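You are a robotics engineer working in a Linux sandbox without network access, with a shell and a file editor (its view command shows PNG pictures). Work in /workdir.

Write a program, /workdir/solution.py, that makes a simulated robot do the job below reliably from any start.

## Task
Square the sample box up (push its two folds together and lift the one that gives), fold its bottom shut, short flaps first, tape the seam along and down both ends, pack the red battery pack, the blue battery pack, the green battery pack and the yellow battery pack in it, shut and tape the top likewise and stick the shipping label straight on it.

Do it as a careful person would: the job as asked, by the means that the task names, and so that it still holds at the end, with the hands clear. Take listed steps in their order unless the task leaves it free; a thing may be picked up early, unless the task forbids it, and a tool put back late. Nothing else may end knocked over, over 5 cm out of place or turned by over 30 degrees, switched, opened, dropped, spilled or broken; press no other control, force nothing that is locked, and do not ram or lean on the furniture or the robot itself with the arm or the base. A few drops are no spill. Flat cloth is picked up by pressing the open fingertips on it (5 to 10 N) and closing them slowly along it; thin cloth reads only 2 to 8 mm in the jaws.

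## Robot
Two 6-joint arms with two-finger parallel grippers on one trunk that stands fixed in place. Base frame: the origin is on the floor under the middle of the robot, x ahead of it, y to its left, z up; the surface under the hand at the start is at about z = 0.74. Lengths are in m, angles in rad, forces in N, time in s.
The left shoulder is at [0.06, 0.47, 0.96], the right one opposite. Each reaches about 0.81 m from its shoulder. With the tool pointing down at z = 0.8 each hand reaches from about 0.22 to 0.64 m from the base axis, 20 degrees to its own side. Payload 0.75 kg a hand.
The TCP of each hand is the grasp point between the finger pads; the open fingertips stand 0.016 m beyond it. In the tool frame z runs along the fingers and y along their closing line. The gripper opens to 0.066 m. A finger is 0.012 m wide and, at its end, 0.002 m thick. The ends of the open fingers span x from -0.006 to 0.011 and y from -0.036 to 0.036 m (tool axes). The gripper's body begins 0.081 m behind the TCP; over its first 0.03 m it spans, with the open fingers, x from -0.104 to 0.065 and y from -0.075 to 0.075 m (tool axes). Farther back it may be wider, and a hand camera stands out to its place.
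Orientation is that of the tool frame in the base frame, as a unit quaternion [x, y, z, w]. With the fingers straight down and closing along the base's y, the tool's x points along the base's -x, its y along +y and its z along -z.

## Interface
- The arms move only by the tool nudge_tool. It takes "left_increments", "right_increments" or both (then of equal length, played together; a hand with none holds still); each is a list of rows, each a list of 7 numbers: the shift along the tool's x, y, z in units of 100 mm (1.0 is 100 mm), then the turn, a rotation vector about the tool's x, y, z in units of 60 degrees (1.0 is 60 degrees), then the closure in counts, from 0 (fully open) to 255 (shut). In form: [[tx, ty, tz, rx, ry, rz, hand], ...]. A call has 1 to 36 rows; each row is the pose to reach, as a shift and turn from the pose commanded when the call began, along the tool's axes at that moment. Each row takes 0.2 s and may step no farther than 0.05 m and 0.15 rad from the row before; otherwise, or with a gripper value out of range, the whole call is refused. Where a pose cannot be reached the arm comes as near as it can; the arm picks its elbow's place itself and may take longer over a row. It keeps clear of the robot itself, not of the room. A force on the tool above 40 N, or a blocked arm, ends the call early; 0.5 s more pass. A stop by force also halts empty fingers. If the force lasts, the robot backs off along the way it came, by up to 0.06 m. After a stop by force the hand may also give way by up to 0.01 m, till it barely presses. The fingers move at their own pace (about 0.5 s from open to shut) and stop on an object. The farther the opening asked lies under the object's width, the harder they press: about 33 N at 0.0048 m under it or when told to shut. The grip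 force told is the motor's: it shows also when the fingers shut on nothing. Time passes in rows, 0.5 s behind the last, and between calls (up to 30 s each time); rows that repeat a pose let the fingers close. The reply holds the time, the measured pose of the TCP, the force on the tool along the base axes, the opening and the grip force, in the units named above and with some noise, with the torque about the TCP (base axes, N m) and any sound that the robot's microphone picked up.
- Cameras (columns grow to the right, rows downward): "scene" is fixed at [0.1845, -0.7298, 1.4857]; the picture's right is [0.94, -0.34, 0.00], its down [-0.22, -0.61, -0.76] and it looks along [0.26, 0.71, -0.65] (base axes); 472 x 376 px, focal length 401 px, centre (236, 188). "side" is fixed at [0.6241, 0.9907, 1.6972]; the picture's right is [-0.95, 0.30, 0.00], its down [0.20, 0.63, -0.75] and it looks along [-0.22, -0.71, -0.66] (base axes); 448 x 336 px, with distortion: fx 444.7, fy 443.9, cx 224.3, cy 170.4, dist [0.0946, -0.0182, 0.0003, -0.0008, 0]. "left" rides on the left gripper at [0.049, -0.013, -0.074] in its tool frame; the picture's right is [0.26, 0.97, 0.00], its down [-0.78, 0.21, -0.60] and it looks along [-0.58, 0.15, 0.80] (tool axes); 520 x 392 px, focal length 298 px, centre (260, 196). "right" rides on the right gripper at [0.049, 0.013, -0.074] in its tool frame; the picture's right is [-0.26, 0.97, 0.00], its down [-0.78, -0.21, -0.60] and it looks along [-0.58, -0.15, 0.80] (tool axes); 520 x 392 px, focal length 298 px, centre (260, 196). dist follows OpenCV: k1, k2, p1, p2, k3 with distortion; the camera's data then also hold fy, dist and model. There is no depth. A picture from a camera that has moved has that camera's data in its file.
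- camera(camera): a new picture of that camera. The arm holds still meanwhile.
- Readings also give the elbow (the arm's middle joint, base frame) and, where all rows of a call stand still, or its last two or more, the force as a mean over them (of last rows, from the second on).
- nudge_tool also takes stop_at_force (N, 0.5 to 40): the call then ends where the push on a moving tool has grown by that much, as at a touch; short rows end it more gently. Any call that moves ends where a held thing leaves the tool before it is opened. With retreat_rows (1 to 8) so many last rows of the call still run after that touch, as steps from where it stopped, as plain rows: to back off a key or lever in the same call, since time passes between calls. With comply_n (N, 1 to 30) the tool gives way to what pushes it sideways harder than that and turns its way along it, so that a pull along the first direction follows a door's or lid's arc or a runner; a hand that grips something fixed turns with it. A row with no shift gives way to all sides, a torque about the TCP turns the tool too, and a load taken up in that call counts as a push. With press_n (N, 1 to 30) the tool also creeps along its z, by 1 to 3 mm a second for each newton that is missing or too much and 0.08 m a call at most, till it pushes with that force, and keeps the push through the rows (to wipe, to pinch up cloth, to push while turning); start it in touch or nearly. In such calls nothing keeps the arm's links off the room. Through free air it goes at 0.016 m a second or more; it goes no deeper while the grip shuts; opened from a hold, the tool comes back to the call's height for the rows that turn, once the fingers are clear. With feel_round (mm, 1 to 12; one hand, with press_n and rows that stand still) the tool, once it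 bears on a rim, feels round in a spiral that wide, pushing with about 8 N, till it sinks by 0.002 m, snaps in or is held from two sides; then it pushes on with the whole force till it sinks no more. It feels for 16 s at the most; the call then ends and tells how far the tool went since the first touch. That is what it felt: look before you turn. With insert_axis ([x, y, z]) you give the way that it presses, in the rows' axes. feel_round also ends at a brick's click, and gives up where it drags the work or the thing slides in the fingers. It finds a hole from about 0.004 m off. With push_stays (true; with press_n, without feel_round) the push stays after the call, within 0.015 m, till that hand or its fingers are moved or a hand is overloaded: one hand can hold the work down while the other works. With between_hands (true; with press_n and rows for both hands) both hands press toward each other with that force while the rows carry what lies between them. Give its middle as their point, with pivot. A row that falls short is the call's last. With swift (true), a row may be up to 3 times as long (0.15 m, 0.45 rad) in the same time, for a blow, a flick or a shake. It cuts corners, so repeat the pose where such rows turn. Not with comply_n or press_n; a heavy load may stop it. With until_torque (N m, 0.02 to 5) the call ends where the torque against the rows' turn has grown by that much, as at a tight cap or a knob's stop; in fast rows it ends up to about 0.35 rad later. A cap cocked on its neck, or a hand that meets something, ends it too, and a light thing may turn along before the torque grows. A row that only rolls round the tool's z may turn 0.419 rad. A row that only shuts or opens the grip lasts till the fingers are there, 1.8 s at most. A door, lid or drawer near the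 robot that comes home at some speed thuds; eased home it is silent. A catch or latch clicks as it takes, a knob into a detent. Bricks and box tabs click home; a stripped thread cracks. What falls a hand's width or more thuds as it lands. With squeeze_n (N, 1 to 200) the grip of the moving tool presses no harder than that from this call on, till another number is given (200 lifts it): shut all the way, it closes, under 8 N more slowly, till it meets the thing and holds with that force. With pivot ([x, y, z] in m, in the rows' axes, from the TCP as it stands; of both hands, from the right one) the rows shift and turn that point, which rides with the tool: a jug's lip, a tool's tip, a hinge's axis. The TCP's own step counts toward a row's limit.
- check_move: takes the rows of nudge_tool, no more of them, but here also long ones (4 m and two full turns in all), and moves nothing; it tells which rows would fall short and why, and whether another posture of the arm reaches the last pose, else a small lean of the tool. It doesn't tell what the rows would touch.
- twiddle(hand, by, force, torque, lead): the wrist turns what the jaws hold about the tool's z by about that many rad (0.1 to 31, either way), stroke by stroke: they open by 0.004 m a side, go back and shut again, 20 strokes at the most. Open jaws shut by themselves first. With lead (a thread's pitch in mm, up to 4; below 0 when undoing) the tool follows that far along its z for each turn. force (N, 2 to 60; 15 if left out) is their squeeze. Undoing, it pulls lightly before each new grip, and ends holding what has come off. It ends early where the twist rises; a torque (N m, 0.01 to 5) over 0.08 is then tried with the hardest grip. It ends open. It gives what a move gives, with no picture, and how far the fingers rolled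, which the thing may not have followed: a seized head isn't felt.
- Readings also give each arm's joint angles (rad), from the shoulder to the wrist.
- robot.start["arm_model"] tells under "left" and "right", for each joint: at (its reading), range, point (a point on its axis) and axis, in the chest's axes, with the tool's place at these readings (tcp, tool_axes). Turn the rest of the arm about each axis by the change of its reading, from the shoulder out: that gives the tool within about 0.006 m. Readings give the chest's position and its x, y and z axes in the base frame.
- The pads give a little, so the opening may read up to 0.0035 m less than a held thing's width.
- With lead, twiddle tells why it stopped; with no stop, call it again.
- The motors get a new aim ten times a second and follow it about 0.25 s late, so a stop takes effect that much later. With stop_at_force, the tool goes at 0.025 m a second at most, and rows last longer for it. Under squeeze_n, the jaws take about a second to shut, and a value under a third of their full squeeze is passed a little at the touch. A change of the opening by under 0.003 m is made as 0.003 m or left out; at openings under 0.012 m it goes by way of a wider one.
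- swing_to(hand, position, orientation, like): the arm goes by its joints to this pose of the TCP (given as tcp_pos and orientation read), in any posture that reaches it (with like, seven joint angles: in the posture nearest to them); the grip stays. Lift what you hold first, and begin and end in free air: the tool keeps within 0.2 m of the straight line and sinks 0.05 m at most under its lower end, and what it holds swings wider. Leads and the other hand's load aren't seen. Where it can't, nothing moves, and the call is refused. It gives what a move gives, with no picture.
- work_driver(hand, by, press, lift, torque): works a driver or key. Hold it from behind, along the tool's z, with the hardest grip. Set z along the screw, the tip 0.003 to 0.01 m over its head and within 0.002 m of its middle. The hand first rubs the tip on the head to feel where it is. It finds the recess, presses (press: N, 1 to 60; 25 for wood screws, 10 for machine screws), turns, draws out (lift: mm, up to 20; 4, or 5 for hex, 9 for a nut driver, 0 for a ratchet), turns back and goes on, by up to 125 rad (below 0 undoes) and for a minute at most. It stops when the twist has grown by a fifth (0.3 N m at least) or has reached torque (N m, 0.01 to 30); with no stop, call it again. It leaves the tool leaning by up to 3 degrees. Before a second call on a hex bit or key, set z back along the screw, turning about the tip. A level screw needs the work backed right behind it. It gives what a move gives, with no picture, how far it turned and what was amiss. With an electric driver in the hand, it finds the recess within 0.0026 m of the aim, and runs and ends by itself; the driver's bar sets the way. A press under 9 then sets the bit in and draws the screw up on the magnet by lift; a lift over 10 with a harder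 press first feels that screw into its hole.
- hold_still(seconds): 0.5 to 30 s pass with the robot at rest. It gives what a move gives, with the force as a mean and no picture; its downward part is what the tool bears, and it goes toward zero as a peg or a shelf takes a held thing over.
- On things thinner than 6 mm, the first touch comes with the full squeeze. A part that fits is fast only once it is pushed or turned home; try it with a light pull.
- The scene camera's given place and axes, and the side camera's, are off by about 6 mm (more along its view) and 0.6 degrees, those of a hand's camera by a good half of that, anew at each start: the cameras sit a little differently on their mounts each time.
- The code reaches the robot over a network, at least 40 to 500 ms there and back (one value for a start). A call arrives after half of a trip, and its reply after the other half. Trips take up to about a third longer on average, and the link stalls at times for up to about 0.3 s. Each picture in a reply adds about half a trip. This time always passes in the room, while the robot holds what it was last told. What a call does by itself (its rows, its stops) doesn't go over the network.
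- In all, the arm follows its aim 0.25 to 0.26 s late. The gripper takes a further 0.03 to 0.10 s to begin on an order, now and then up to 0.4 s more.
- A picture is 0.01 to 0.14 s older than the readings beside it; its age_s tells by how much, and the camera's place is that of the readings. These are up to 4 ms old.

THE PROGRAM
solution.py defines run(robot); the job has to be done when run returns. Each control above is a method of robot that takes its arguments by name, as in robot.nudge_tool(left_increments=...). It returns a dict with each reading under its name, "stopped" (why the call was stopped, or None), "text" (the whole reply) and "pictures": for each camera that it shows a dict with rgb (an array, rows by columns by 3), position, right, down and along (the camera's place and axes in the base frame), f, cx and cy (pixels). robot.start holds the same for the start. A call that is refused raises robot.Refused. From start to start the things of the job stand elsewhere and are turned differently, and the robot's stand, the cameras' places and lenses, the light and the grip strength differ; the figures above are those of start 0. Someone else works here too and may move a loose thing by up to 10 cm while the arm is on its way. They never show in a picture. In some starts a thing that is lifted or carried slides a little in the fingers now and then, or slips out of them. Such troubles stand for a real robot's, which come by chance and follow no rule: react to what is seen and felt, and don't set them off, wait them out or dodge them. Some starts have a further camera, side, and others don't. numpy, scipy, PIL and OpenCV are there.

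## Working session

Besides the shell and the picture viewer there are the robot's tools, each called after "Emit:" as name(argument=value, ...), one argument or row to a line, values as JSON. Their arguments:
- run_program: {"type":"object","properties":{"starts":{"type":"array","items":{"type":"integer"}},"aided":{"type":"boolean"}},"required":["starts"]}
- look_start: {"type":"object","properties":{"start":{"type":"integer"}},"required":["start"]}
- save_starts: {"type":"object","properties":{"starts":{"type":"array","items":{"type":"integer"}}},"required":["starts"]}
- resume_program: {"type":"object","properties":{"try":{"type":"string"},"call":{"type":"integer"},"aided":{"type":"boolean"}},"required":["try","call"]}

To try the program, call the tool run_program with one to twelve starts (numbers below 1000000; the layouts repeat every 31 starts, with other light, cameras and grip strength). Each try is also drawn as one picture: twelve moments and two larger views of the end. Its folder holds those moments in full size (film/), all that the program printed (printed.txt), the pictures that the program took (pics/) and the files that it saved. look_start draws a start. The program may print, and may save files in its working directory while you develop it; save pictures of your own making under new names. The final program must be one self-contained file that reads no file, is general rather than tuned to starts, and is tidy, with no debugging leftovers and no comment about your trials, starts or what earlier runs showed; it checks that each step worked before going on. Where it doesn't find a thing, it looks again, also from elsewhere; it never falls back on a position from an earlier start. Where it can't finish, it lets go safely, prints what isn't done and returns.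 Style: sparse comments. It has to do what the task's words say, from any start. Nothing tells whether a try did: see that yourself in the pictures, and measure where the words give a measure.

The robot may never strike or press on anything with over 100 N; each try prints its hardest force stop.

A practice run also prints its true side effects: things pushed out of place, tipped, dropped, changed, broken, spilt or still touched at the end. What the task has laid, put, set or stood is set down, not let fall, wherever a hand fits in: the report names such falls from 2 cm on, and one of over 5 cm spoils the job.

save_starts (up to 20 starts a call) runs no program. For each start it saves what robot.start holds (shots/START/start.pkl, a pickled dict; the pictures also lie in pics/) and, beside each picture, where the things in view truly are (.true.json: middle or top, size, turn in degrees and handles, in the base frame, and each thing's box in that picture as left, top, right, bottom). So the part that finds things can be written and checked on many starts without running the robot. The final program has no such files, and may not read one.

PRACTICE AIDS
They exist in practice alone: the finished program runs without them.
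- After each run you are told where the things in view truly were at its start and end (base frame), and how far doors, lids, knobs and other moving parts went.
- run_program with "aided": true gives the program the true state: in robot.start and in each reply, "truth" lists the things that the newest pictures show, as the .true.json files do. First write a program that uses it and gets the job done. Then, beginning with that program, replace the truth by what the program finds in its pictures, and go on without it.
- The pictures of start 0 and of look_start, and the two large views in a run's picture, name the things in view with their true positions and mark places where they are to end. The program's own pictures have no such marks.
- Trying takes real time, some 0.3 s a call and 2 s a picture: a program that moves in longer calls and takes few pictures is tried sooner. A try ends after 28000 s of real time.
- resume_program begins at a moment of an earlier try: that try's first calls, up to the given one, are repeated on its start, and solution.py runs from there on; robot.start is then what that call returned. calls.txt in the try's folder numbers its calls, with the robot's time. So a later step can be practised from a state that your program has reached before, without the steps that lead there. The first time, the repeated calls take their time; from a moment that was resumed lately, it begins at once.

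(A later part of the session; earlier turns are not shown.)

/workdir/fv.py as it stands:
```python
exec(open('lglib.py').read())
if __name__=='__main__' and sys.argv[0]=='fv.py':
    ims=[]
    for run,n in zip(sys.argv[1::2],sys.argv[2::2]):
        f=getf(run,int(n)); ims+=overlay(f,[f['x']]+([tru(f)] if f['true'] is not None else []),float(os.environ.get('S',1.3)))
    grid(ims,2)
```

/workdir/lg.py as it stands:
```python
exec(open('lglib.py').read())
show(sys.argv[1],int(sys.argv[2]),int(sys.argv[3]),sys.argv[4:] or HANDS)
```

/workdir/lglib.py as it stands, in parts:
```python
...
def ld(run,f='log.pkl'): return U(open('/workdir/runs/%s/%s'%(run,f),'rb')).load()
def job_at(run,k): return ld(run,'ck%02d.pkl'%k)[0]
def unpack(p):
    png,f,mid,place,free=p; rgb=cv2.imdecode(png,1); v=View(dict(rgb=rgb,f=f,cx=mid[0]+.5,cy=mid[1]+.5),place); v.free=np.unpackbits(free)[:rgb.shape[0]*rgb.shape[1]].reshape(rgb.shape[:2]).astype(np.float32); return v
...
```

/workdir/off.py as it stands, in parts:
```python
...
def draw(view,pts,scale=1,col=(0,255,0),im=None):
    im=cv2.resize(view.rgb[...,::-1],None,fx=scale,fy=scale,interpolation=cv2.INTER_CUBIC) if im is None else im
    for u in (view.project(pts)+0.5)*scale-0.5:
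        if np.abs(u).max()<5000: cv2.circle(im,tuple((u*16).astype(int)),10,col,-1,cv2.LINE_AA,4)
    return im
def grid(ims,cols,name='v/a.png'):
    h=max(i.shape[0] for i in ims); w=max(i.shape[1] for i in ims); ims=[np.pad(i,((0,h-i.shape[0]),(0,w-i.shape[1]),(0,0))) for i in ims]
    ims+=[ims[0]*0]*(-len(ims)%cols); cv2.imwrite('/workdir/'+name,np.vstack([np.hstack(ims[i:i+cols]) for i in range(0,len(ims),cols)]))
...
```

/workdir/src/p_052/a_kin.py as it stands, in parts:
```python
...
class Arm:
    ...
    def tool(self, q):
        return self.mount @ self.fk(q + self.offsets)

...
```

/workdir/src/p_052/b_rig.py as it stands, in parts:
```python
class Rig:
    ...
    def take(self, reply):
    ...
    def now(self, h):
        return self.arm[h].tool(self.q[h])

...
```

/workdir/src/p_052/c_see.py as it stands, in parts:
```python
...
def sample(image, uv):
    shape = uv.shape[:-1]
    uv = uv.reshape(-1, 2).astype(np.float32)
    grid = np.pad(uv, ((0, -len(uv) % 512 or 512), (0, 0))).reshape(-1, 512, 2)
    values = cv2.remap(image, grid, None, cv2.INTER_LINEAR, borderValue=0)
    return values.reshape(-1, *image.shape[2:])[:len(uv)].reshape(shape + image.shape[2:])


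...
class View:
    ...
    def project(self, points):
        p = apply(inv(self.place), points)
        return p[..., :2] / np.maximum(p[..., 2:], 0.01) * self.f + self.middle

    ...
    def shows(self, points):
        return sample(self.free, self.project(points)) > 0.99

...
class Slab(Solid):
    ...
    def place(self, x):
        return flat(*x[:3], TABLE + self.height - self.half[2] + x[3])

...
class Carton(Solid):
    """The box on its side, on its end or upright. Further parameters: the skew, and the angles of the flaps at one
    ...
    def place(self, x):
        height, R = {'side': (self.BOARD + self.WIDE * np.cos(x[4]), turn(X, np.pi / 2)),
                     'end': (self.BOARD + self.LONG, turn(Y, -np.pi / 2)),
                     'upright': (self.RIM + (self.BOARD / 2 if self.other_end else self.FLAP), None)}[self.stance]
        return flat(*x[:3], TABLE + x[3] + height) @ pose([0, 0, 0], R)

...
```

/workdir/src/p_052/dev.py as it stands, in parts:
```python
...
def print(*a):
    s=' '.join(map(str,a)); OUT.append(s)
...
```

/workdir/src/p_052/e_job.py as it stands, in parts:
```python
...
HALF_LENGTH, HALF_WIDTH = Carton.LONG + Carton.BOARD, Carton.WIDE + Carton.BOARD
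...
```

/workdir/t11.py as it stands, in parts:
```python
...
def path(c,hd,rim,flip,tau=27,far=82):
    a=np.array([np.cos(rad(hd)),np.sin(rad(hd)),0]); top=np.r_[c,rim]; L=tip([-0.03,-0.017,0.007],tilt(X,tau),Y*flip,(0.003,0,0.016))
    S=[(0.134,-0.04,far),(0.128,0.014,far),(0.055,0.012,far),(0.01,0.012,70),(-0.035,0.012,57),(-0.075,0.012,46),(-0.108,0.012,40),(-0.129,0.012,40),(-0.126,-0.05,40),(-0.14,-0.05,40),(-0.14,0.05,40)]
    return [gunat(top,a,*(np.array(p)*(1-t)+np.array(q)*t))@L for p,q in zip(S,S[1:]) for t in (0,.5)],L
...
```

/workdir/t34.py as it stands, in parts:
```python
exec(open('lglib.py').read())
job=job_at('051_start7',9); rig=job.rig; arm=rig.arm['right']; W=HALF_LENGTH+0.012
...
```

```bash
cd /workdir; cat > t33.py <<'EOF'
exec(open('lglib.py').read())
ims=[]
for run in sys.argv[1:]:
    L,F=ld(run); fs=[f for f in F if f['name']=='taped']
    for f in fs[int(os.environ.get('A',0)):int(os.environ.get('B',2))]:
        v=unpack(f['views'][0][0]); x=f['at']['box']; B=Carton('upright',90 if v.place[2,3]<1.05 else 0).place(x); top=B[:3,3]+Z*Carton.RIM; a,b=B[:3,0],B[:3,1]
        end=a*np.sign((v.place[:3,3]-top)@a); corner=top+end*HALF_LENGTH+Z*Carton.BOARD/2
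        tone=np.log(cv2.GaussianBlur(v.rgb,(0,0),1)+np.float32(6))
        def depth(line,*offsets):
            points=np.vstack([line+b*y for y in offsets]); values=sample(tone[...,0]-tone[...,2],v.project(points))[v.shows(points)]
            return np.median(values) if len(values)>4 else np.nan
        lines=[corner-np.outer(np.linspace(*span,9),way) for way,span in ((end,(0.1,0.16)),(end,(0.16,0.21)),(Z,(0.014,0.028)))]
        print(run,f['n'],end.round(),[np.round([depth(l,-0.007,-0.0112),depth(l,0.007,0.0112),depth(l,-0.06,-0.045,0.045,0.06)],2).tolist() for l in lines])
        im=draw(v,np.vstack([l+b*y for l in lines for y in (-0.06,-0.045,-0.0112,-0.007,0.007,0.0112,0.045,0.06)]),1); cv2.putText(im,'%s %d'%(run[4:],f['n']),(5,15),0,0.5,(255,255,255)); ims.append(im)
grid(ims,3)
EOF
python3 t33.py 052_start0 052_start5 052_start14 052_start15 052_start16 052_start17
```

```text
052_start0 351 [-1.  0. -0.] [[1.100000023841858, 1.090000033378601, 0.5799999833106995], [1.1799999475479126, 1.1699999570846558, 0.5799999833106995], [1.4299999475479126, 1.5199999809265137, 0.5799999833106995]]
052_start0 354 [ 1. -0.  0.] [[nan, nan, 0.59], [1.14, nan, 0.6], [0.7699999809265137, 0.7400000095367432, 0.6100000143051147]]
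052_start5 394 [-1.  0. -0.] [[1.1399999856948853, 1.1200000047683716, 0.5799999833106995], [1.2000000476837158, 1.1799999475479126, 0.5799999833106995], [1.440000057220459, 1.4900000095367432, 0.5600000023841858]]
052_start5 397 [ 1. -0.  0.] [[nan, nan, 0.58], [1.11, nan, nan], [0.7099999785423279, 0.6600000262260437, 0.5899999737739563]]
052_start14 413 [-1.  0. -0.] [[0.9700000286102295, 0.9599999785423279, 0.47999998927116394], [1.0700000524520874, 1.059999942779541, 0.47999998927116394], [1.3700000047683716, 1.440000057220459, 0.5199999809265137]]
052_start14 416 [ 1. -0.  0.] [[nan, nan, 0.5], [nan, nan, 0.51], [0.6200000047683716, 0.5799999833106995, 0.47999998927116394]]
052_start15 445 [-1.  0. -0.] [[1.1200000047683716, 1.1100000143051147, 0.6299999952316284], [1.2100000381469727, 1.2000000476837158, 0.6299999952316284], [1.5, 1.5700000524520874, 0.6600000262260437]]
052_start15 448 [ 1. -0.  0.] [[nan, nan, 0.61], [1.19, nan, 0.62], [0.6700000166893005, 0.6499999761581421, 0.5899999737739563]]
052_start16 431 [-1.  0. -0.] [[1.090000033378601, 1.0700000524520874, 0.6299999952316284], [1.2000000476837158, 1.1799999475479126, 0.6299999952316284], [1.5099999904632568, 1.590000033378601, 0.6299999952316284]]
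052_start16 434 [ 1. -0.  0.] [[nan, nan, 0.58], [nan, nan, 0.59], [0.6899999976158142, 0.6600000262260437, 0.550000011920929]]
052_start17 398 [-1.  0. -0.] [[0.9399999976158142, 0.9100000262260437, 0.5099999904632568], [1.0399999618530273, 1.0199999809265137, 0.5199999809265137], [1.2599999904632568, 1.3600000143051147, 0.5400000214576721]]
052_start17 401 [ 1. -0.  0.] [[1.3, nan, 0.63], [1.25, nan, nan], [0.8500000238418579, 0.8500000238418579, 0.6200000047683716]]
```

View /workdir/v/a.png

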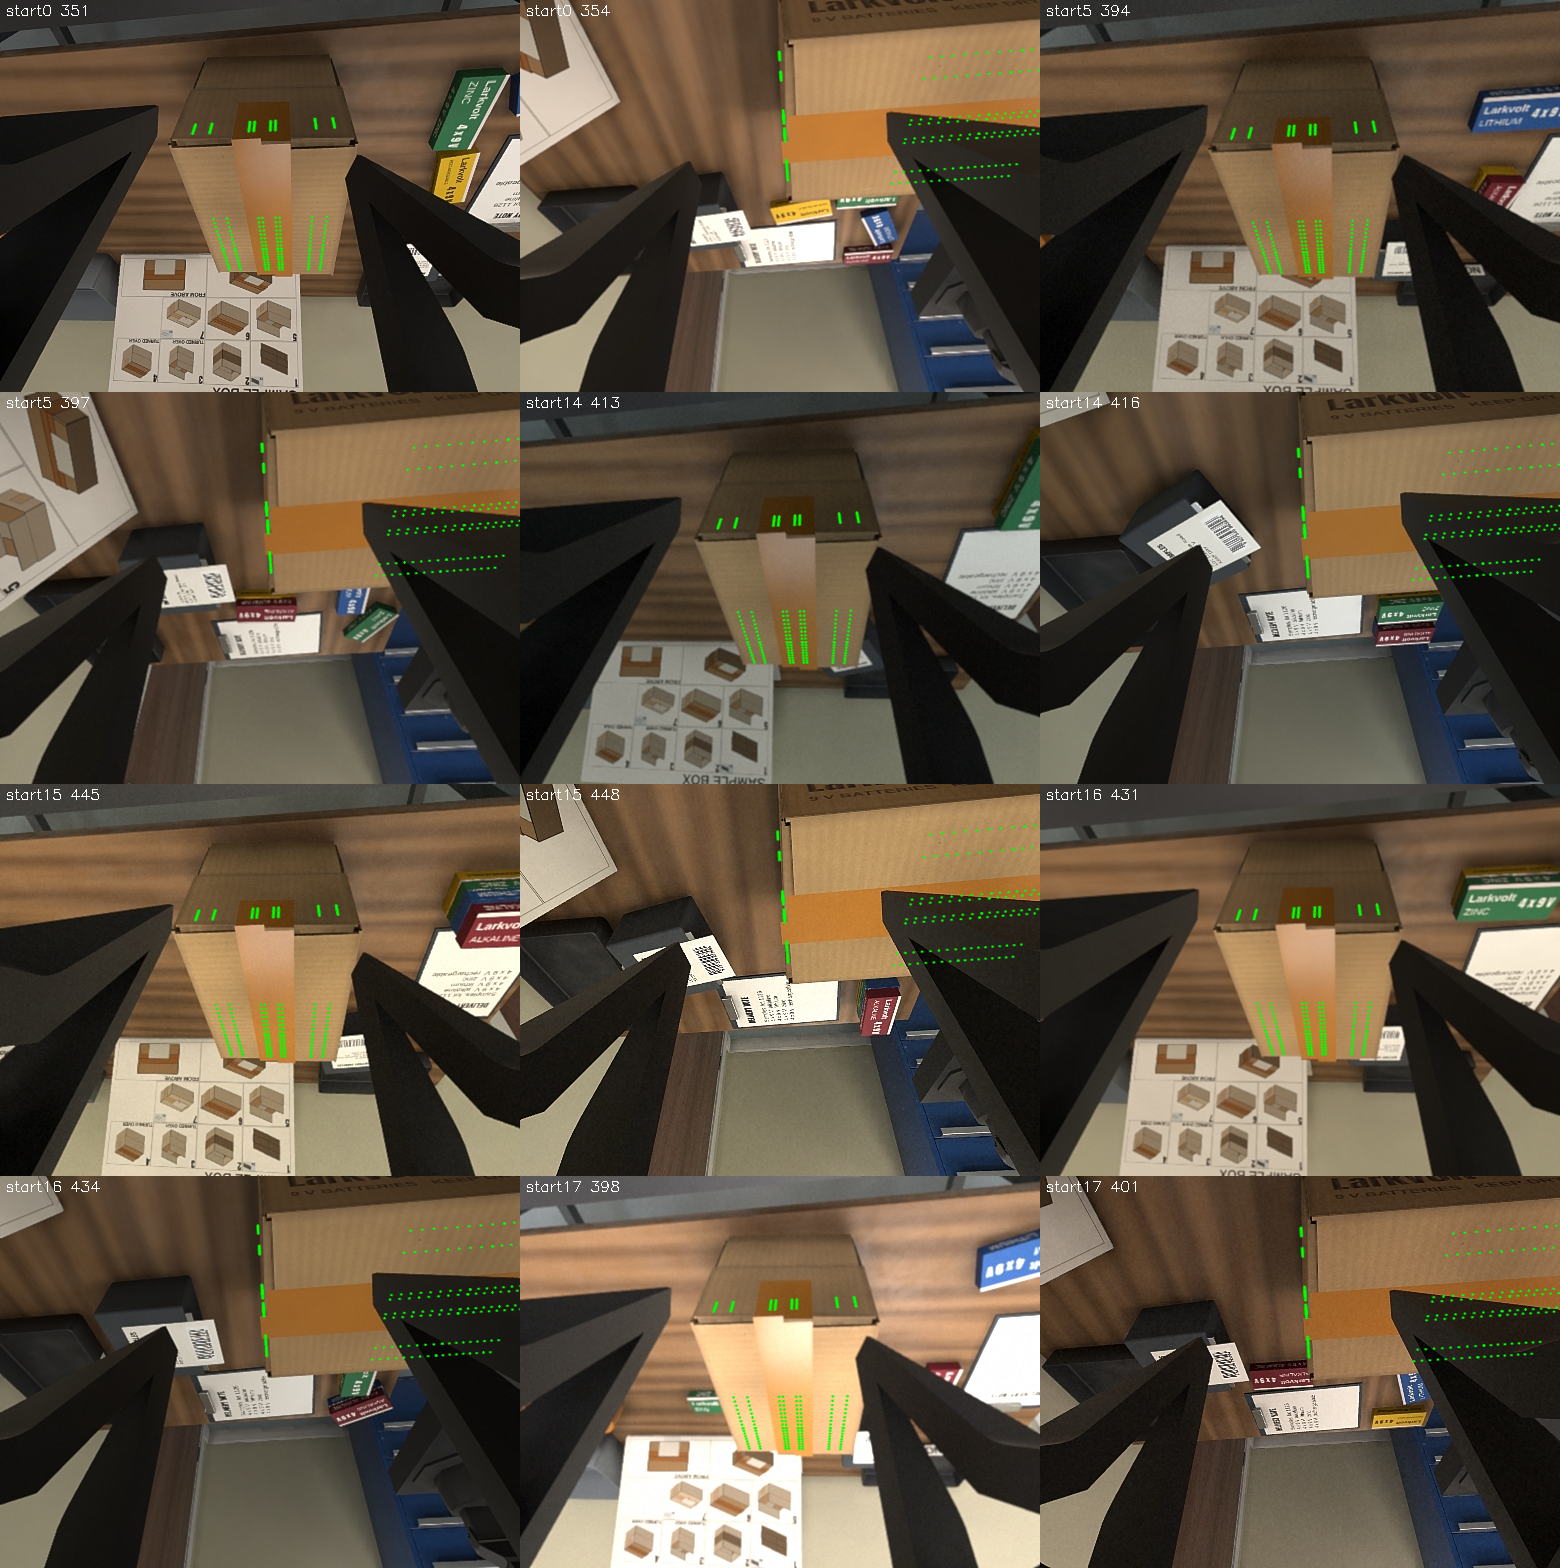

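```bash
cd /workdir; for s in 0 5 11 14 15 16 17 22 23; do echo "--- $s: pickups $(grep -c 'near gun True' runs/052_start$s/out.txt)"; grep -h "left the tool\|thud\|N$\|force" runs/052_start$s/out.txt | grep -v "^trouble" | cut -c1-220; done; cat > t35.py <<'EOF'
exec(open('lglib.py').read())
for run in sys.argv[1:]:
    L,F=ld(run); rig=job_at(run,1).rig
    for i,e in enumerate(L):
        if e['reply'].get('stopped') and 'left the tool' in e['reply']['stopped']:
            for d in L[i-3:i+2]:
                if d['call']=='camera': continue
                rig.take(d['reply']); g=[t for t in d['reply'].get('truth') or [] if 'gun' in t['name']]
                print(run[4:],d['n'],d['where'][1:4],'t %.1f'%d['reply']['time'],len(d['args'].get('right_increments',[])),rig.now('right')[:3,3].round(3),'w %.1f'%(rig.width['right']*1e3),d['reply']['right_grasp_force'],[(t['centre'],t['yaw']) for t in g],(d['reply']['stopped'] or '')[:18])
            print()
EOF
python3 t35.py 052_start0 052_start5 052_start11 052_start15
```

```text
--- 0: pickups 3
   [545] ['tape:1887', 'lay_strip:1958'] the right upper arm leant on something, up to 18 N | stopped in row 35 (right hand): the held thing left the tool; the commanded pose is now the measured one
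--- 5: pickups 3
   [573] ['tape:1887', 'lay_strip:1958'] the right upper arm leant on something, up to 13 N | heard: snap, thud | stopped in row 33 (right hand): the held thing left the tool; the commanded pose is now the measured one
--- 11: pickups 2
   [717] ['recover:1169', 'lift:1181'] the right upper arm leant on something, up to 4 N
   [719] ['recover:1173', 'return_gun:1859'] stopped in row 5 (right hand): the force on the tool passed its limit at 44 N (the readings are from after the stop); the commanded pose is now the measured one
   [723] ['find_box:1447', 'find:2134'] heard: thud
--- 14: pickups 4
--- 15: pickups 4
   [478] ['tape:1887', 'lay_strip:1917'] stopped in row 13 (right hand): the held thing left the tool; the commanded pose is now the measured one
   [622] ['tape:1887', 'lay_strip:1922'] stopped in row 9 (right hand): the held thing left the tool; the commanded pose is now the measured one
--- 16: pickups 4
--- 17: pickups 1
--- 22: pickups 0
--- 23: pickups 4
start0 542 ['lay_strip:1955', 'run:1904', 'follow:339'] t 1550.5 5 [ 0.116 -0.027  0.997] w 22.3 33.0 [([0.162, -0.038, 0.984], 1.0)] 
start0 543 ['lay_strip:1956', 'follow:339', 'play:307'] t 1555.2 17 [ 0.101 -0.025  1.129] w 22.3 32.7 [([0.148, -0.035, 1.116], 3.0)] 
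start0 544 ['lay_strip:1957', 'follow:339', 'play:307'] t 1558.9 0 [ 0.101 -0.025  1.132] w 22.3 33.0 [([0.148, -0.035, 1.118], 3.0)] 
start0 545 ['lay_strip:1958', 'return_gun:1859', 'go:416'] t 1571.2 36 [ 0.195 -0.418  1.018] w 0.0 26.0 [] stopped in row 35 
start0 546 ['lift:1181', 'sweep:350', 'play:307'] t 1573.9 0 [ 0.195 -0.418  1.018] w 0.0 25.4 [([0.484, -0.571, 0.767], -166.0)] 

start5 570 ['lay_strip:1955', 'run:1904', 'follow:339'] t 1522.1 5 [ 0.121 -0.025  0.997] w 23.6 21.6 [([0.174, -0.036, 0.979], -1.0)] 
start5 571 ['lay_strip:1956', 'follow:339', 'play:307'] t 1526.5 17 [ 0.1   -0.021  1.129] w 23.6 22.2 [([0.153, -0.031, 1.111], 3.0)] 
start5 572 ['lay_strip:1957', 'follow:339', 'play:307'] t 1530.1 0 [ 0.1   -0.021  1.13 ] w 23.6 21.7 [([0.153, -0.03, 1.112], 3.0)] 
start5 573 ['lay_strip:1958', 'return_gun:1859', 'go:416'] t 1541.4 36 [ 0.203 -0.394  1.013] w 0.0 16.5 [([0.29, -0.507, 0.772], -84.0)] stopped in row 33 
start5 574 ['lift:1181', 'sweep:350', 'play:307'] t 1543.8 0 [ 0.203 -0.394  1.013] w 0.0 16.8 [([0.284, -0.508, 0.769], -82.0)] 

start15 475 ['lay_strip:1917', 'take_gun:1830', 'settle:360'] t 1106.4 1 [ 0.461 -0.56   0.757] w 52.8 0.1 [([0.496, -0.531, 0.769], 15.0)] 
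start15 476 ['lay_strip:1917', 'take_gun:1830', 'settle:360'] t 1107.4 1 [ 0.46  -0.559  0.757] w 52.8 0.1 [([0.496, -0.531, 0.769], 15.0)] 
start15 477 ['lay_strip:1917', 'take_gun:1833', 'jaws:375'] t 1108.9 2 [ 0.459 -0.56   0.757] w 22.0 24.6 [([0.496, -0.529, 0.769], 15.0)] 
start15 478 ['lay_strip:1917', 'take_gun:1836', 'follow:339'] t 1112.4 22 [ 0.458 -0.51   0.824] w 0.0 18.4 [([0.474, -0.436, 0.769], -9.0)] stopped in row 13 
start15 479 ['lift:1181', 'sweep:350', 'play:307'] t 1115.0 0 [ 0.458 -0.51   0.824] w 0.0 18.2 [([0.474, -0.436, 0.769], -9.0)] 

start15 619 ['lay_strip:1917', 'take_gun:1830', 'settle:360'] t 1448.4 1 [ 0.463 -0.564  0.757] w 52.8 0.1 [([0.5, -0.535, 0.769], 13.0)] 
start15 620 ['lay_strip:1917', 'take_gun:1833', 'jaws:375'] t 1449.9 2 [ 0.462 -0.563  0.757] w 22.0 25.2 [([0.501, -0.533, 0.769], 13.0)] 
start15 621 ['lay_strip:1917', 'take_gun:1836', 'follow:339'] t 1455.2 22 [ 0.46  -0.453  0.854] w 22.0 25.4 [([0.505, -0.45, 0.872], 17.0)] 
start15 622 ['lay_strip:1922', 'go:416', 'sweep:350'] t 1458.2 36 [ 0.467 -0.425  0.889] w 0.0 18.6 [([0.424, -0.346, 0.769], 59.0)] stopped in row 9 (
start15 623 ['lift:1181', 'sweep:350', 'play:307'] t 1460.6 0 [ 0.468 -0.425  0.889] w 0.0 18.3 [([0.424, -0.346, 0.769], 59.0)] 
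```

```bash
cd /workdir; sed -n '/== 21/,$p' runs/052_start11/out.txt | cut -c1-230 | head -30; python3 lg.py 052_start11 708 722 right | cut -c1-200; echo; sed -n '/== 11/,$p' runs/052_start17/out.txt | cut -c1-200 | head -20; echo; sed -n '/== 2/,$p' runs/052_start22/out.txt | cut -c1-200 | head -50
```

```text
== 21 tape the top [645] t=1517
  [649] gun k=0 looks=1 share 0.85 at 443.5 -529.6 -5.0 0.5 | err -1.6 0.6 -0.3 0.5
  [658] near gun True share 0.61 moved -1.1 -0.3 0.4 -0.2
  [669] in hand: roller [  1.6   1.5 -10.6] turn [-0.4  2.6  0.5] true: centre [-1.  1.  1.] handle [-1.  3. -0.]
  [673] near box True share 0.81 moved -0.3 0.1 0.1 0.3
   [713] ['tape:1887', 'lay_strip:1956'] heard: snap
   [715] ['tape:1887', 'lay_strip:1958'] the right upper arm leant on something, up to 21 N | stopped in row 36 (right hand): the arm was blocked; the commanded pose is now the measured one
trouble: stopped in row 36 (right hand): the arm was blocked; the commanded pose is now the measured one
   [717] ['recover:1169', 'lift:1181'] the right upper arm leant on something, up to 4 N
   [719] ['recover:1173', 'return_gun:1859'] stopped in row 5 (right hand): the force on the tool passed its limit at 44 N (the readings are from after the stop); the commanded pose is now the measured one
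   [723] ['find_box:1447', 'find:2134'] heard: thud
  [726] box k=0 looks=1 share 0.61 at 366.8 -28.1 -0.2 -1.0 -1.3 95.2 94.1 83.9 91.0 | err -0.3 0.4 -0.4 -1.0 -0.0 4.9 3.8 -7.1 1.0
  [809] gun k=None looks=2 share 0.01 at 442.7 -528.0 -2.0 0.0 | err 158.3 -152.0 111.7 -17.0
trouble: the gun is not to be seen
  [819] box k=0 looks=1 share 0.59 at 366.2 -28.3 -0.0 -0.9 -1.7 95.2 94.1 82.9 89.8 | err -0.9 0.2 -0.2 -0.9 -0.4 4.9 3.8 -8.1 -0.2
  [902] gun k=None looks=2 share 0.01 at 442.7 -528.0 -2.0 0.0 | err 158.3 -152.0 111.7 -17.0
trouble: the gun is not to be seen
  [912] box k=0 looks=1 share 0.61 at 366.9 -28.4 -0.2 -1.0 -1.1 95.2 94.1 83.0 89.4 | err -0.2 0.1 -0.4 -1.0 0.1 4.9 3.8 -8.0 -0.6
  [995] gun k=None looks=2 share 0.02 at 442.7 -528.0 -2.0 0.0 | err 158.3 -152.0 111.7 -17.0
trouble: the gun is not to be seen
FAILED Trouble('four attempts have failed') [('attempt', 1162)]
708 tape:1887,lay_strip:1952 | r at [116 -9 951] miss [0 0 -2] rot [0 -1 0] push [0 0 0] F [0 0 -2] w 21.9  
709 tape:1887,lay_strip:1952 | r at [115 -9 947] miss [-1 -1 -5] rot [0 0 0] push [0 0 0] F [-1 1 -5] w 21.9  
710 tape:1887,lay_strip:1953 | r at [121 -10 947] miss [3 -1 -5] rot [-1 -1 0] push [6 0 0] F [-7 2 -5] w 22.1  
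711 tape:1887,lay_strip:1955 | r at [127 -11 938] miss [8 -2 4] rot [0 0 -1] push [6 0 -1] F [-5 0 -2] w 22.4  
712 tape:1887,lay_strip:1955 | r at [128 -8 917] miss [9 0 2] rot [0 0 0] push [6 0 -1] F [-4 0 -2] w 22.4  
713 tape:1887,lay_strip:1956 | r at [109 -5 1047] miss [2 4 2] rot [2 0 0] push [0 0 0] F [1 -1 -6] w 21.9  
715 tape:1887,lay_strip:1958 | r at [200 -423 959] miss [-212 15 102] rot [-4 52 -139] push [0 0 0] F [4 -8 4] w 37.3 stopped in row 36 (right hand): the arm was blocked; the commanded pose is now the
717 recover:1169,lift:1181 | r at [211 -385 1050] miss [-4 2 -1] rot [2 -1 -1] push [0 0 0] F [0 0 -5] w 34.3  right wall 89
719 recover:1173,return_gun:1859 | r at [224 -387 1033] miss [-188 52 177] rot [34 71 -121] push [0 0 0] F [2 0 -4] w 34.3 stopped in row 5 (right hand): the force on the tool passed its limit at 44 N

== 11 tip the box on its end [406] t=920
  [410] near box True share 0.50 moved -1.4 -0.0 0.4 0.1
  [425] box k=1 looks=1 share 0.43 at 323.0 -43.7 -0.6 1.4 -1.0 95.3 88.5 88.4 84.4 | err -0.2 -2.1 1.7 74.6 1.3 94.4 88.1 88.4 84.4
trouble: the box did not turn over
  [435] box k=0 looks=1 share 0.40 at 321.5 -41.9 -1.4 1.3 -3.2 95.3 94.6 87.7 82.0 | err -1.7 -0.3 0.9 74.5 -0.9 94.4 94.2 87.7 82.0
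  [439] near box False share 0.20 moved -1.3 1.9 0.1 -0.2
  [441] near box True share 0.50 moved -0.5 -3.3 -0.4 -0.3
      truth fits badly 0.005
  [456] box k=0 looks=1 share 0.37 at 345.1 -34.2 1.1 0.3 -0.2 -0.8 -8.2 0.6 47.7 | err 75.0 8.1 1.1 0.5 0.3 -91.0 -98.4 -89.3 -42.2
== 12 set the box upright [457] t=1095
  [461] near box False share 0.14 moved -1.0 0.2 0.1 0.0
  [463] near box True share 0.36 moved 0.2 0.0 0.1 0.1
      truth fits badly 0.005
  [478] box k=1 looks=1 share 0.42 at 322.9 -2.6 -10.5 1.7 -1.3 -0.9 -6.5 1.4 46.4 | err 73.2 -8.0 0.1 1.8 -0.9 -91.0 -96.7 -88.5 -43.5
trouble: the box did not turn over
      truth fits badly 0.006
  [488] box k=0 looks=1 share 0.36 at 324.4 -1.4 -10.1 0.8 -1.1 4.1 -7.8 0.1 70.5 | err 74.6 -7.4 0.2 1.0 -0.7 -86.0 -98.0 -89.8 -19.4
  [492] near box False share 0.07 moved -0.6 -0.7 -0.3 -0.1
  [494] near box True share 0.35 moved 0.6 0.7 0.6 -0.0
      truth fits badly 0.005

== 2 bring the box to its place [193] t=377
  [199] box k=0 looks=1 share 0.51 at 453.6 -196.0 -90.4 0.5 87.9 0.0 0.0 -0.0 -0.1 | err -1.0 -0.8 -0.0 0.5 -0.1 0.0 0.0 -0.0 -0.1
  [207] near box True share 0.41 moved 0.5 2.0 -0.6 0.0
  [217] box k=0 looks=1 share 0.45 at 384.4 -172.2 -93.2 0.3 87.9 -0.0 -0.0 -0.0 -0.1 | err -0.5 -0.6 0.5 0.3 -0.1 -0.0 -0.0 -0.0 -0.1
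== 3 fetch the far packs [218] t=431
== 4 square the box up [219] t=431
  [223] near box True share 0.47 moved 0.4 1.2 -0.1 0.1
  [327] box k=None looks=2 share 0.09 at 388.8 -93.4 -93.2 0.0 0.0 0.0 0.0 0.0 0.0 | err 19.7 -18.8 23.4 0.0 -0.3 0.9 -0.5 -3.1 -1.0
trouble: the box is not to be seen
  [337] box k=0 looks=1 share 0.54 at 369.0 -74.5 -116.3 0.3 0.2 -1.2 50.5 -0.2 14.3 | err -0.1 0.0 0.3 0.3 -0.1 -0.3 50.0 -3.3 13.3
== 5 stand the box bottom up [338] t=786
trouble: there is no room to turn the box over
  [348] box k=0 looks=1 share 0.57 at 368.8 -74.6 -116.5 0.1 0.2 -1.5 59.7 2.9 2.6 | err -0.2 -0.1 0.1 0.2 -0.1 -0.6 59.2 -0.2 1.6
trouble: there is no room to turn the box over
  [358] box k=0 looks=1 share 0.56 at 368.8 -74.4 -116.4 0.4 0.2 -1.5 60.2 3.1 0.5 | err -0.3 0.1 0.2 0.4 -0.1 -0.6 59.7 -0.0 -0.5
trouble: there is no room to turn the box over
  [368] box k=0 looks=1 share 0.55 at 369.0 -74.6 -116.4 0.4 0.2 -1.2 58.7 3.1 2.5 | err -0.1 -0.1 0.2 0.5 -0.1 -0.3 58.2 0.0 1.5
trouble: there is no room to turn the box over
FAILED Trouble('four attempts have failed') [('attempt', 1162)]
```

```bash
cd /workdir; python3 lg.py 052_start17 406 420 | cut -c1-260; python3 lg.py 052_start17 441 450 | cut -c1-260;  python3 lg.py 052_start22 219 246 | cut -c1-270; ls runs/052_start17/film runs/052_start17/pics | head -30
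```

```text
407 lay_on_end:1644,tip_box:1617 | l at [374 78 951] miss [3 -1 8] rot [-1 -1 0] push [0 0 0] F [-1 0 2] w 0.0  right wall 87
408 lay_on_end:1644,tip_box:1617 | r at [370 -159 951] miss [1 4 8] rot [1 -1 0] push [0 0 0] F [2 1 -1] w 65.7  right wall 87
409 lay_on_end:1644,tip_box:1617 | l at [373 79 949] miss [2 0 7] rot [-1 -1 0] push [0 0 0] F [0 0 2] w 0.0  right wall 87
411 lay_on_end:1644,tip_box:1624 | l at [374 48 853] miss [3 -4 10] rot [-1 -1 0] push [0 0 0] F [-1 1 1] w 0.0 | r at [371 -129 852] miss [2 5 10] rot [1 -1 0] push [0 0 0] F [-1 -1 1] w 65.7  right wall 87
412 lay_on_end:1644,tip_box:1625 | l at [374 48 847] miss [4 -3 4] rot [-1 -1 0] push [0 0 0] F [1 0 0] w 0.0 | r at [368 -130 845] miss [0 5 2] rot [1 0 0] push [0 0 0] F [-2 0 2] w 65.7  right wall 87
413 lay_on_end:1644,tip_box:1625 | l at [372 51 844] miss [1 -1 1] rot [0 0 0] push [0 0 0] F [1 0 1] w 0.0 | r at [370 -132 845] miss [1 2 2] rot [1 -1 0] push [0 0 0] F [0 0 1] w 65.7  right wall 87
414 lay_on_end:1644,tip_box:1625 | r at [370 -134 843] miss [1 1 0] rot [0 0 0] push [0 0 0] F [2 0 0] w 65.7  right wall 87
415 lay_on_end:1644,tip_box:1626 | l at [364 37 841] miss [-7 -3 -1] rot [0 0 0] push [0 -7 0] F [0 6 2] w 0.0 | r at [368 -125 840] miss [-1 -2 -3] rot [-1 0 0] push [0 7 0] F [-1 -6 1] w 66.0  right wall 87
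416 lay_on_end:1644,tip_box:1627 | l at [328 37 864] miss [-4 -2 4] rot [0 0 0] push [0 -7 0] F [2 6 5] w 0.0 | r at [332 -125 863] miss [0 -2 2] rot [0 0 -1] push [0 7 0] F [2 -7 4] w 66.0  right wall 87
417 lay_on_end:1644,tip_box:1631 | l at [324 36 846] miss [-8 -3 -3] rot [0 1 -1] push [0 -7 0] F [-1 5 2] w 0.0 | r at [329 -126 844] miss [-4 -3 -4] rot [0 1 0] push [0 7 0] F [-2 -5 1] w 66.0  right wall 87
418 lay_on_end:1644,tip_box:1632 | l at [332 91 946] miss [0 1 -3] rot [1 0 1] push [0 0 0] F [2 -2 -1] w 0.0 | r at [331 -180 943] miss [-1 -8 -6] rot [-1 1 0] push [0 0 0] F [0 1 -2] w 65.7  right wall 87
419 lay_on_end:1644,tip_box:1636 | l at [240 79 1068] miss [0 0 2] rot [0 -1 0] push [0 0 0] F [0 0 -1] w 65.7  right wall 87
420 lay_on_end:1644,tip_box:1636 | l at [239 79 1069] miss [0 1 2] rot [0 -1 0] push [0 0 0] F [0 0 -2] w 65.7  right wall 87
442 lay_on_end:1644,tip_box:1624 | l at [332 48 854] miss [4 -3 9] rot [-1 -1 0] push [0 0 0] F [0 0 1] w 0.0 | r at [327 -133 853] miss [3 3 8] rot [1 -1 0] push [0 0 0] F [0 0 1] w 65.7  right wall 87
443 lay_on_end:1644,tip_box:1625 | l at [331 48 848] miss [3 -3 4] rot [-1 -1 0] push [0 0 0] F [0 0 1] w 0.0 | r at [325 -132 848] miss [1 4 4] rot [1 -1 0] push [0 0 0] F [-1 0 1] w 65.7  right wall 87
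444 lay_on_end:1644,tip_box:1625 | l at [329 50 846] miss [1 -1 2] rot [0 -1 0] push [0 0 0] F [1 0 0] w 0.0 | r at [324 -132 845] miss [0 3 1] rot [0 0 0] push [0 0 0] F [0 -1 0] w 65.7  right wall 87
445 lay_on_end:1644,tip_box:1625 | l at [327 49 845] miss [-1 -2 1] rot [0 0 0] push [0 0 0] F [0 0 1] w 0.0 | r at [323 -134 844] miss [0 2 0] rot [0 0 0] push [0 0 0] F [1 0 0] w 65.7  right wall 87
446 lay_on_end:1644,tip_box:1626 | l at [323 38 842] miss [-5 -1 -2] rot [0 0 -1] push [0 -7 0] F [0 7 3] w 0.0 | r at [321 -124 842] miss [-3 0 -2] rot [-1 0 0] push [0 7 0] F [-2 -6 3] w 65.7  right wall 87
447 lay_on_end:1644,tip_box:1627 | l at [326 38 859] miss [-6 -1 -2] rot [0 1 0] push [0 -7 0] F [1 4 0] w 0.0 | r at [327 -123 861] miss [-5 1 0] rot [0 0 0] push [0 7 0] F [0 -4 0] w 66.0  right wall 87
448 lay_on_end:1644,tip_box:1631 | l at [328 38 847] miss [-5 -1 -1] rot [0 1 0] push [0 -7 0] F [-1 6 4] w 0.0 | r at [327 -123 850] miss [-5 0 0] rot [0 1 0] push [0 7 0] F [-1 -6 3] w 66.0  right wall 87
449 lay_on_end:1644,tip_box:1632 | l at [332 92 945] miss [0 3 -3] rot [0 1 1] push [0 0 0] F [3 -1 -1] w 0.0 | r at [334 -177 946] miss [2 -3 -3] rot [0 1 -1] push [0 0 0] F [0 0 -2] w 65.7  right wall 87
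450 lay_on_end:1644,tip_box:1636 | l at [240 79 1071] miss [0 1 5] rot [-1 -1 0] push [0 0 0] F [-2 2 -1] w 66.0  right wall 87
220 square:1519,bend_box:1545 | l at [398 14 830] miss [3 -4 10] rot [-1 -1 0] push [0 0 0] F [1 -1 0] w 0.0  right wall 2
221 square:1519,bend_box:1545 | r at [376 -332 832] miss [1 4 3] rot [1 0 0] push [0 0 0] F [1 0 1] w 66.0  right wall 2
222 square:1519,bend_box:1545 | l at [398 15 828] miss [3 -4 9] rot [-1 -1 0] push [0 0 0] F [0 0 1] w 0.0  right wall 2
224 square:1519,bend_box:1547 | l at [398 15 757] miss [3 -5 10] rot [-1 -1 0] push [0 0 0] F [0 0 2] w 0.0 | r at [378 -333 768] miss [3 4 5] rot [1 0 0] push [0 0 0] F [1 1 2] w 66.0  right wall 2
225 square:1519,bend_box:1548 | l at [397 18 749] miss [2 -2 2] rot [0 0 0] push [0 0 0] F [0 0 2] w 0.0 | r at [375 -336 764] miss [0 2 1] rot [0 0 0] push [0 0 0] F [0 0 1] w 66.0  right wall 2
226 square:1519,bend_box:1548 | l at [398 20 748] miss [3 0 1] rot [0 0 0] push [0 0 0] F [0 0 0] w 0.0 | r at [374 -338 763] miss [-1 -1 0] rot [0 0 0] push [0 0 0] F [0 0 0] w 66.0  right wall 2
227 square:1519,bend_box:1548 | l at [396 21 746] miss [1 1 -1] rot [0 0 0] push [0 0 0] F [1 -1 0] w 0.0 | r at [372 -339 763] miss [-3 -1 -1] rot [0 1 0] push [0 0 0] F [0 0 0] w 66.0  right wall 2
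228 square:1519,bend_box:1549 | l at [396 20 740] miss [1 2 0] rot [0 0 0] push [0 0 -4] F [0 1 5] w 0.0 | r at [374 -334 759] miss [-1 -2 -1] rot [0 0 0] push [0 0 0] F [-2 0 0] w 66.0  right wall 2
229 square:1519,bend_box:1550 | r at [376 -330 759] miss [0 1 -1] rot [0 0 0] push [0 0 0] F [0 -1 0] w 66.0  right wall 2
230 square:1519,bend_box:1550 | r at [376 -330 759] miss [0 1 -1] rot [0 0 0] push [0 0 0] F [-1 -2 -1] w 66.0  right wall 2
231 square:1519,bend_box:1550 | r at [376 -329 759] miss [1 3 0] rot [0 0 0] push [0 0 0] F [1 1 1] w 66.0  right wall 2
232 square:1519,bend_box:1570 | l at [396 20 740] miss [1 2 0] rot [0 0 0] push [0 0 -4] F [-1 3 6] w 0.0 | r at [379 -323 762] miss [3 -1 2] rot [0 0 0] push [0 0 0] F [-1 -1 -1] w 66.0  right wall 2
233 square:1519,bend_box:1570 | l at [398 20 740] miss [3 2 1] rot [0 0 0] push [-1 -15 -4] F [0 19 4] w 0.0 | r at [378 -319 762] miss [2 2 2] rot [0 0 0] push [1 18 0] F [-1 -18 2] w 66.0  right wall 2
234 square:1519,bend_box:1570 | l at [397 20 740] miss [2 1 1] rot [0 0 0] push [-1 -15 -4] F [-1 17 5] w 0.0 | r at [378 -318 774] miss [2 3 4] rot [0 0 0] push [1 18 -1] F [1 -16 -1] w 66.0  right wall 7
235 square:1519,bend_box:1570 | l at [397 20 740] miss [2 1 1] rot [0 0 0] push [-1 -11 -4] F [1 13 6] w 0.0 | r at [376 -316 789] miss [0 3 4] rot [1 0 1] push [1 14 -1] F [0 -12 0] w 66.0  right wall 13
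236 square:1519,bend_box:1570 | l at [396 20 740] miss [1 1 0] rot [0 0 0] push [0 -5 -4] F [-1 8 3] w 0.0 | r at [379 -308 813] miss [2 -3 2] rot [0 -1 0] push [0 8 -1] F [0 -9 -1] w 66.0  right wall 22
237 square:1519,bend_box:1572 | l at [401 23 740] miss [6 4 1] rot [0 0 0] push [0 0 -4] F [-1 5 7] w 0.0 | r at [391 -189 904] miss [7 0 13] rot [1 -2 -1] push [0 3 -2] F [-1 -5 11] w 65.8  right wall 83
238 square:1519,bend_box:1574 | r at [391 -190 900] miss [8 -1 11] rot [0 -2 0] push [0 2 -5] F [-1 -3 15] w 65.8  right wall 82
239 square:1519,bend_box:1575 | l at [397 148 938] miss [-5 1 -2] rot [0 1 0] push [0 0 0] F [-1 1 -2] w 0.0  right wall 82
240 square:1519,bend_box:1577 | r at [392 -164 902] miss [7 -1 13] rot [1 -2 0] push [0 0 -5] F [-3 -2 16] w 65.3  right wall 92
241 square:1519,bend_box:1577 | r at [395 -126 895] miss [8 1 13] rot [1 -2 0] push [0 0 -3] F [0 0 9] w 65.0  right wall 106
242 square:1519,bend_box:1577 | r at [396 -92 878] miss [7 2 12] rot [1 -2 0] push [0 0 -1] F [-1 1 7] w 65.3  right wall 120
243 square:1519,bend_box:1577 | r at [397 -71 854] miss [7 -1 8] rot [0 -1 0] push [0 0 0] F [-3 -4 6] w 66.0  right wall 135
245 square:1519,bend_box:1579 | r at [391 -155 970] miss [5 -4 3] rot [0 -1 0] push [0 0 0] F [-1 0 -2] w 66.0  right wall 104
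246 square:1519,bend_box:1580 | l at [281 33 1040] miss [-2 0 4] rot [0 -1 0] push [0 0 0] F [-2 4 -2] w 65.5  right wall 104
runs/052_start17/film:
00_0s.png
01_44s.png
02_102s.png
03_157s.png
04_229s.png
05_320s.png
06_508s.png
07_719s.png
08_908s.png
09_1070s.png
10_1324s.png
11_1500s.png

runs/052_start17/pics:
000_left.json
000_left.png
000_right.json
000_right.png
000_scene.json
000_scene.png
000_side.json
000_side.png
006_left.json
006_left.png
009_left.json
009_left.png
013_left.json
013_left.png
016_left.json
```

```bash
cd /workdir; cat > t36.py <<'EOF'
exec(open('lglib.py').read())
run,a,b=sys.argv[1],int(sys.argv[2]),int(sys.argv[3]); L,F=ld(run)
for e in L:
    if a<=e['n']<=b and e['reply'].get('truth') is not None:
        T={t['name']:t for t in e['reply']['truth']}
        print(e['n'],e['where'][1:2],'%.1f'%e['reply'].get('time',0),[(n[11:],t['centre'],t.get('yaw')) for n,t in T.items() if n in('sample box','sample box back wall','sample box left wall','sample box right wall')])
EOF
python3 t36.py 052_start17 414 419; python3 t36.py 052_start17 446 450; python3 t36.py 052_start22 236 252; S=1 python3 fv.py 052_start17 425 052_start17 456 052_start22 337
```

```text
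414 ['tip_box:1625'] 942.4 [('back wall', [0.372, 0.032, 0.861], None), ('left wall', [0.255, -0.043, 0.861], None), ('right wall', [0.479, -0.047, 0.861], None)]
415 ['tip_box:1626'] 944.8 [('back wall', [0.369, 0.029, 0.861], None), ('left wall', [0.254, -0.047, 0.862], None), ('right wall', [0.478, -0.048, 0.862], None)]
416 ['tip_box:1627'] 953.0 [('back wall', [0.34, 0.03, 0.853], None), ('left wall', [0.415, -0.052, 0.935], None), ('right wall', [0.264, -0.041, 0.77], None)]
417 ['tip_box:1631'] 954.9 [('back wall', [0.334, 0.029, 0.838], None), ('left wall', [0.429, -0.05, 0.901], None), ('right wall', [0.242, -0.046, 0.778], None)]
418 ['tip_box:1632'] 958.7 [('back wall', [0.326, 0.032, 0.787], None), ('left wall', [0.437, -0.05, 0.787], None), ('right wall', [0.214, -0.04, 0.787], None)]
419 ['tip_box:1636'] 965.7 [('left wall', [0.437, -0.05, 0.787], None), ('right wall', [0.214, -0.04, 0.787], None), ('back wall', [0.326, 0.032, 0.787], None)]
446 ['tip_box:1626'] 1061.6 [('back wall', [0.325, 0.031, 0.787], None), ('right wall', [0.213, -0.041, 0.787], None)]
447 ['tip_box:1627'] 1069.7 [('back wall', [0.273, 0.031, 0.857], None), ('right wall', [0.269, -0.041, 0.97], None)]
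448 ['tip_box:1631'] 1071.3 [('back wall', [0.273, 0.031, 0.854], None), ('right wall', [0.275, -0.041, 0.966], None)]
449 ['tip_box:1632'] 1074.9 [('back wall', [0.273, 0.031, 0.853], None), ('right wall', [0.272, -0.041, 0.965], None)]
450 ['tip_box:1636'] 1081.9 [('right wall', [0.272, -0.041, 0.965], None), ('back wall', [0.273, 0.031, 0.853], None)]
236 ['bend_box:1570'] 467.3 [('', [0.389, -0.086, 0.742], -93.0), ('right wall', [0.38, -0.266, 0.77], None), ('left wall', [0.391, -0.045, 0.774], None), ('back wall', [0.382, -0.225, 0.802], None)]
237 ['bend_box:1572'] 471.6 [('', [0.393, -0.085, 0.743], -93.0), ('left wall', [0.398, 0.016, 0.82], None), ('back wall', [0.392, -0.105, 0.895], None), ('right wall', [0.387, -0.207, 0.818], None)]
238 ['bend_box:1574'] 473.4 [('', [0.393, -0.086, 0.743], -93.0), ('left wall', [0.398, 0.015, 0.82], None), ('back wall', [0.392, -0.107, 0.895], None), ('right wall', [0.387, -0.208, 0.818], None)]
239 ['bend_box:1575'] 477.3 [('', [0.393, -0.085, 0.742], -93.0), ('back wall', [0.392, -0.107, 0.894], None), ('right wall', [0.387, -0.208, 0.818], None), ('left wall', [0.398, 0.016, 0.818], None)]
240 ['bend_box:1577'] 478.9 [('', [0.393, -0.085, 0.742], -93.0), ('back wall', [0.394, -0.081, 0.895], None), ('right wall', [0.388, -0.195, 0.819], None), ('left wall', [0.399, 0.028, 0.819], None)]
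241 ['bend_box:1577'] 480.6 [('', [0.393, -0.085, 0.742], -93.0), ('back wall', [0.395, -0.043, 0.889], None), ('right wall', [0.389, -0.176, 0.816], None), ('left wall', [0.4, 0.047, 0.815], None)]
242 ['bend_box:1577'] 482.4 [('', [0.393, -0.085, 0.742], -93.0), ('back wall', [0.397, -0.01, 0.875], None), ('right wall', [0.39, -0.159, 0.809], None), ('left wall', [0.401, 0.064, 0.807], None)]
243 ['bend_box:1577'] 484.2 [('', [0.392, -0.096, 0.742], -92.0), ('back wall', [0.396, 0.011, 0.851], None), ('right wall', [0.39, -0.154, 0.798], None), ('left wall', [0.399, 0.069, 0.795], None)]
244 ['bend_box:1578'] 490.1 [('', [0.393, -0.095, 0.742], -92.0), ('back wall', [0.396, 0.011, 0.851], None), ('right wall', [0.39, -0.153, 0.798], None), ('left wall', [0.399, 0.069, 0.795], None)]
245 ['bend_box:1579'] 495.8 [('', [0.386, -0.191, 0.796], -92.0), ('back wall', [0.39, -0.085, 0.908], None), ('right wall', [0.384, -0.235, 0.909], None), ('left wall', [0.391, -0.042, 0.796], None)]
246 ['bend_box:1580'] 499.5 [('', [0.386, -0.195, 0.798], -92.0), ('back wall', [0.39, -0.087, 0.908], None), ('right wall', [0.385, -0.236, 0.912], None), ('left wall', [0.392, -0.045, 0.795], None)]
247 ['bend_box:1580'] 501.1 [('', [0.387, -0.195, 0.799], -92.0), ('back wall', [0.391, -0.087, 0.908], None), ('right wall', [0.385, -0.236, 0.912], None), ('left wall', [0.392, -0.046, 0.795], None)]
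248 ['bend_box:1580'] 0.0 [('', [0.387, -0.196, 0.799], -92.0), ('back wall', [0.391, -0.087, 0.908], None), ('right wall', [0.385, -0.236, 0.912], None), ('left wall', [0.392, -0.046, 0.795], None)]
249 ['bend_box:1580'] 507.4 [('', [0.519, -0.209, 0.863], -18.0), ('right wall', [0.483, -0.237, 1.001], None), ('back wall', [0.383, -0.244, 0.926], None), ('left wall', [0.418, -0.216, 0.788], None)]
250 ['bend_box:1580'] 508.9 [('', [0.519, -0.21, 0.863], -18.0), ('right wall', [0.483, -0.238, 1.001], None), ('back wall', [0.383, -0.245, 0.926], None), ('left wall', [0.419, -0.218, 0.787], None)]
251 ['bend_box:1580'] 0.0 [('', [0.519, -0.21, 0.863], -18.0), ('right wall', [0.483, -0.238, 1.001], None), ('back wall', [0.383, -0.245, 0.926], None), ('left wall', [0.419, -0.218, 0.787], None)]
252 ['bend_box:1580'] 541.6 [('', [0.523, -0.211, 0.863], -22.0), ('right wall', [0.482, -0.239, 1.003], None), ('back wall', [0.387, -0.246, 0.926], None), ('left wall', [0.428, -0.218, 0.787], None)]
```

```bash
cd /workdir; cat > t37.py <<'EOF'
exec(open('lglib.py').read())
for run in sorted(os.path.basename(os.path.dirname(f)) for p in sys.argv[1:] for f in glob.glob('runs/%s*/log.pkl'%p)):
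    L,F=ld(run); rig=job_at(run,1).rig; s=''
    E=[e for e in L if e['call']=='nudge_tool' and len(e['where'])>1 and e['where'][1].startswith('bend_box') and 'right_increments' in e['args'] and np.linalg.norm(e['push']['right'])>0.5]
    for e in E:
        rig.take(e['reply']); m=(rig.now('right')[:3,3]-rig.arm['right'].tool(e['goal']['right'])[:3,3])*1000
        s+=' %s:%d,%d'%(([int(t['now']) for t in e['reply'].get('truth') or [] if t['name']=='sample box right wall']+['?'])[0],m[1],m[2])
    print(run,s)
EOF
python3 t37.py 051 052
```

```text
051_start0  ?:0,0 ?:0,2 ?:0,2 ?:-4,3 ?:0,12 ?:-1,11 ?:-1,12 ?:2,11 ?:2,9
051_start1  2:0,-1 8:1,5 14:0,4 25:-2,5 84:0,11 83:-2,10 91:-3,11 107:0,10 121:1,9
051_start10 
051_start11  2:0,0 7:0,2 13:0,2 23:-4,2 84:2,11 83:0,10 91:-1,11 107:2,11 121:3,9
051_start12  2:2,1 5:2,0 11:1,0 21:-3,0 82:1,12 81:0,10 90:0,12 106:5,12 125:2,3
051_start3 
051_start5  ?:3,0 ?:3,0 ?:2,0 ?:-3,0 ?:0,10 ?:-1,9 ?:-1,11 ?:1,11 ?:2,11
051_start6  2:4,1 6:4,1 12:3,1 22:-1,0 81:0,11 80:-1,9 89:-1,12 105:2,13 119:3,13
051_start7  2:3,0 5:3,0 11:3,0 21:-1,0 84:4,12 83:1,11 92:1,12 107:6,11 120:4,11
051_start9  2:2,1 6:2,1 12:1,1 22:-4,0 82:-2,9 82:-2,9 92:-2,10 106:1,10 120:0,9
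052_start0  ?:3,0 ?:3,3 ?:3,3 ?:-2,1 ?:0,12 ?:-1,10 ?:-1,12 ?:1,12 ?:2,12
052_start11  2:2,1 6:2,1 12:2,1 22:-3,0 83:0,12 82:0,10 91:0,12 106:3,11 120:3,11
052_start14  2:3,1 6:3,1 12:3,1 22:-3,0 83:2,11 81:-1,9 90:-1,11 106:3,11 119:2,11
052_start15  ?:0,0 ?:0,1 ?:0,2 ?:-3,3 ?:0,12 ?:-2,10 ?:-2,12 ?:1,11 ?:2,9
052_start16  ?:0,-1 ?:0,2 ?:0,2 ?:-3,3 ?:1,12 ?:0,11 ?:-1,12 ?:1,11 ?:1,10
052_start17  2:3,0 6:2,1 12:2,1 22:-2,0 83:1,11 82:0,10 91:0,11 106:2,11 121:3,10
052_start22  2:2,2 6:2,4 12:2,3 22:-2,1 82:0,12 82:-1,11 91:-1,13 106:0,12 120:1,12
052_start23  2:0,1 6:0,2 13:0,3 22:-4,2 83:0,12 82:-1,10 91:-2,12 106:1,11 120:2,10
052_start5  ?:2,0 ?:2,0 ?:1,0 ?:-3,0 ?:1,11 ?:0,9 ?:0,11 ?:2,10 ?:2,9
```

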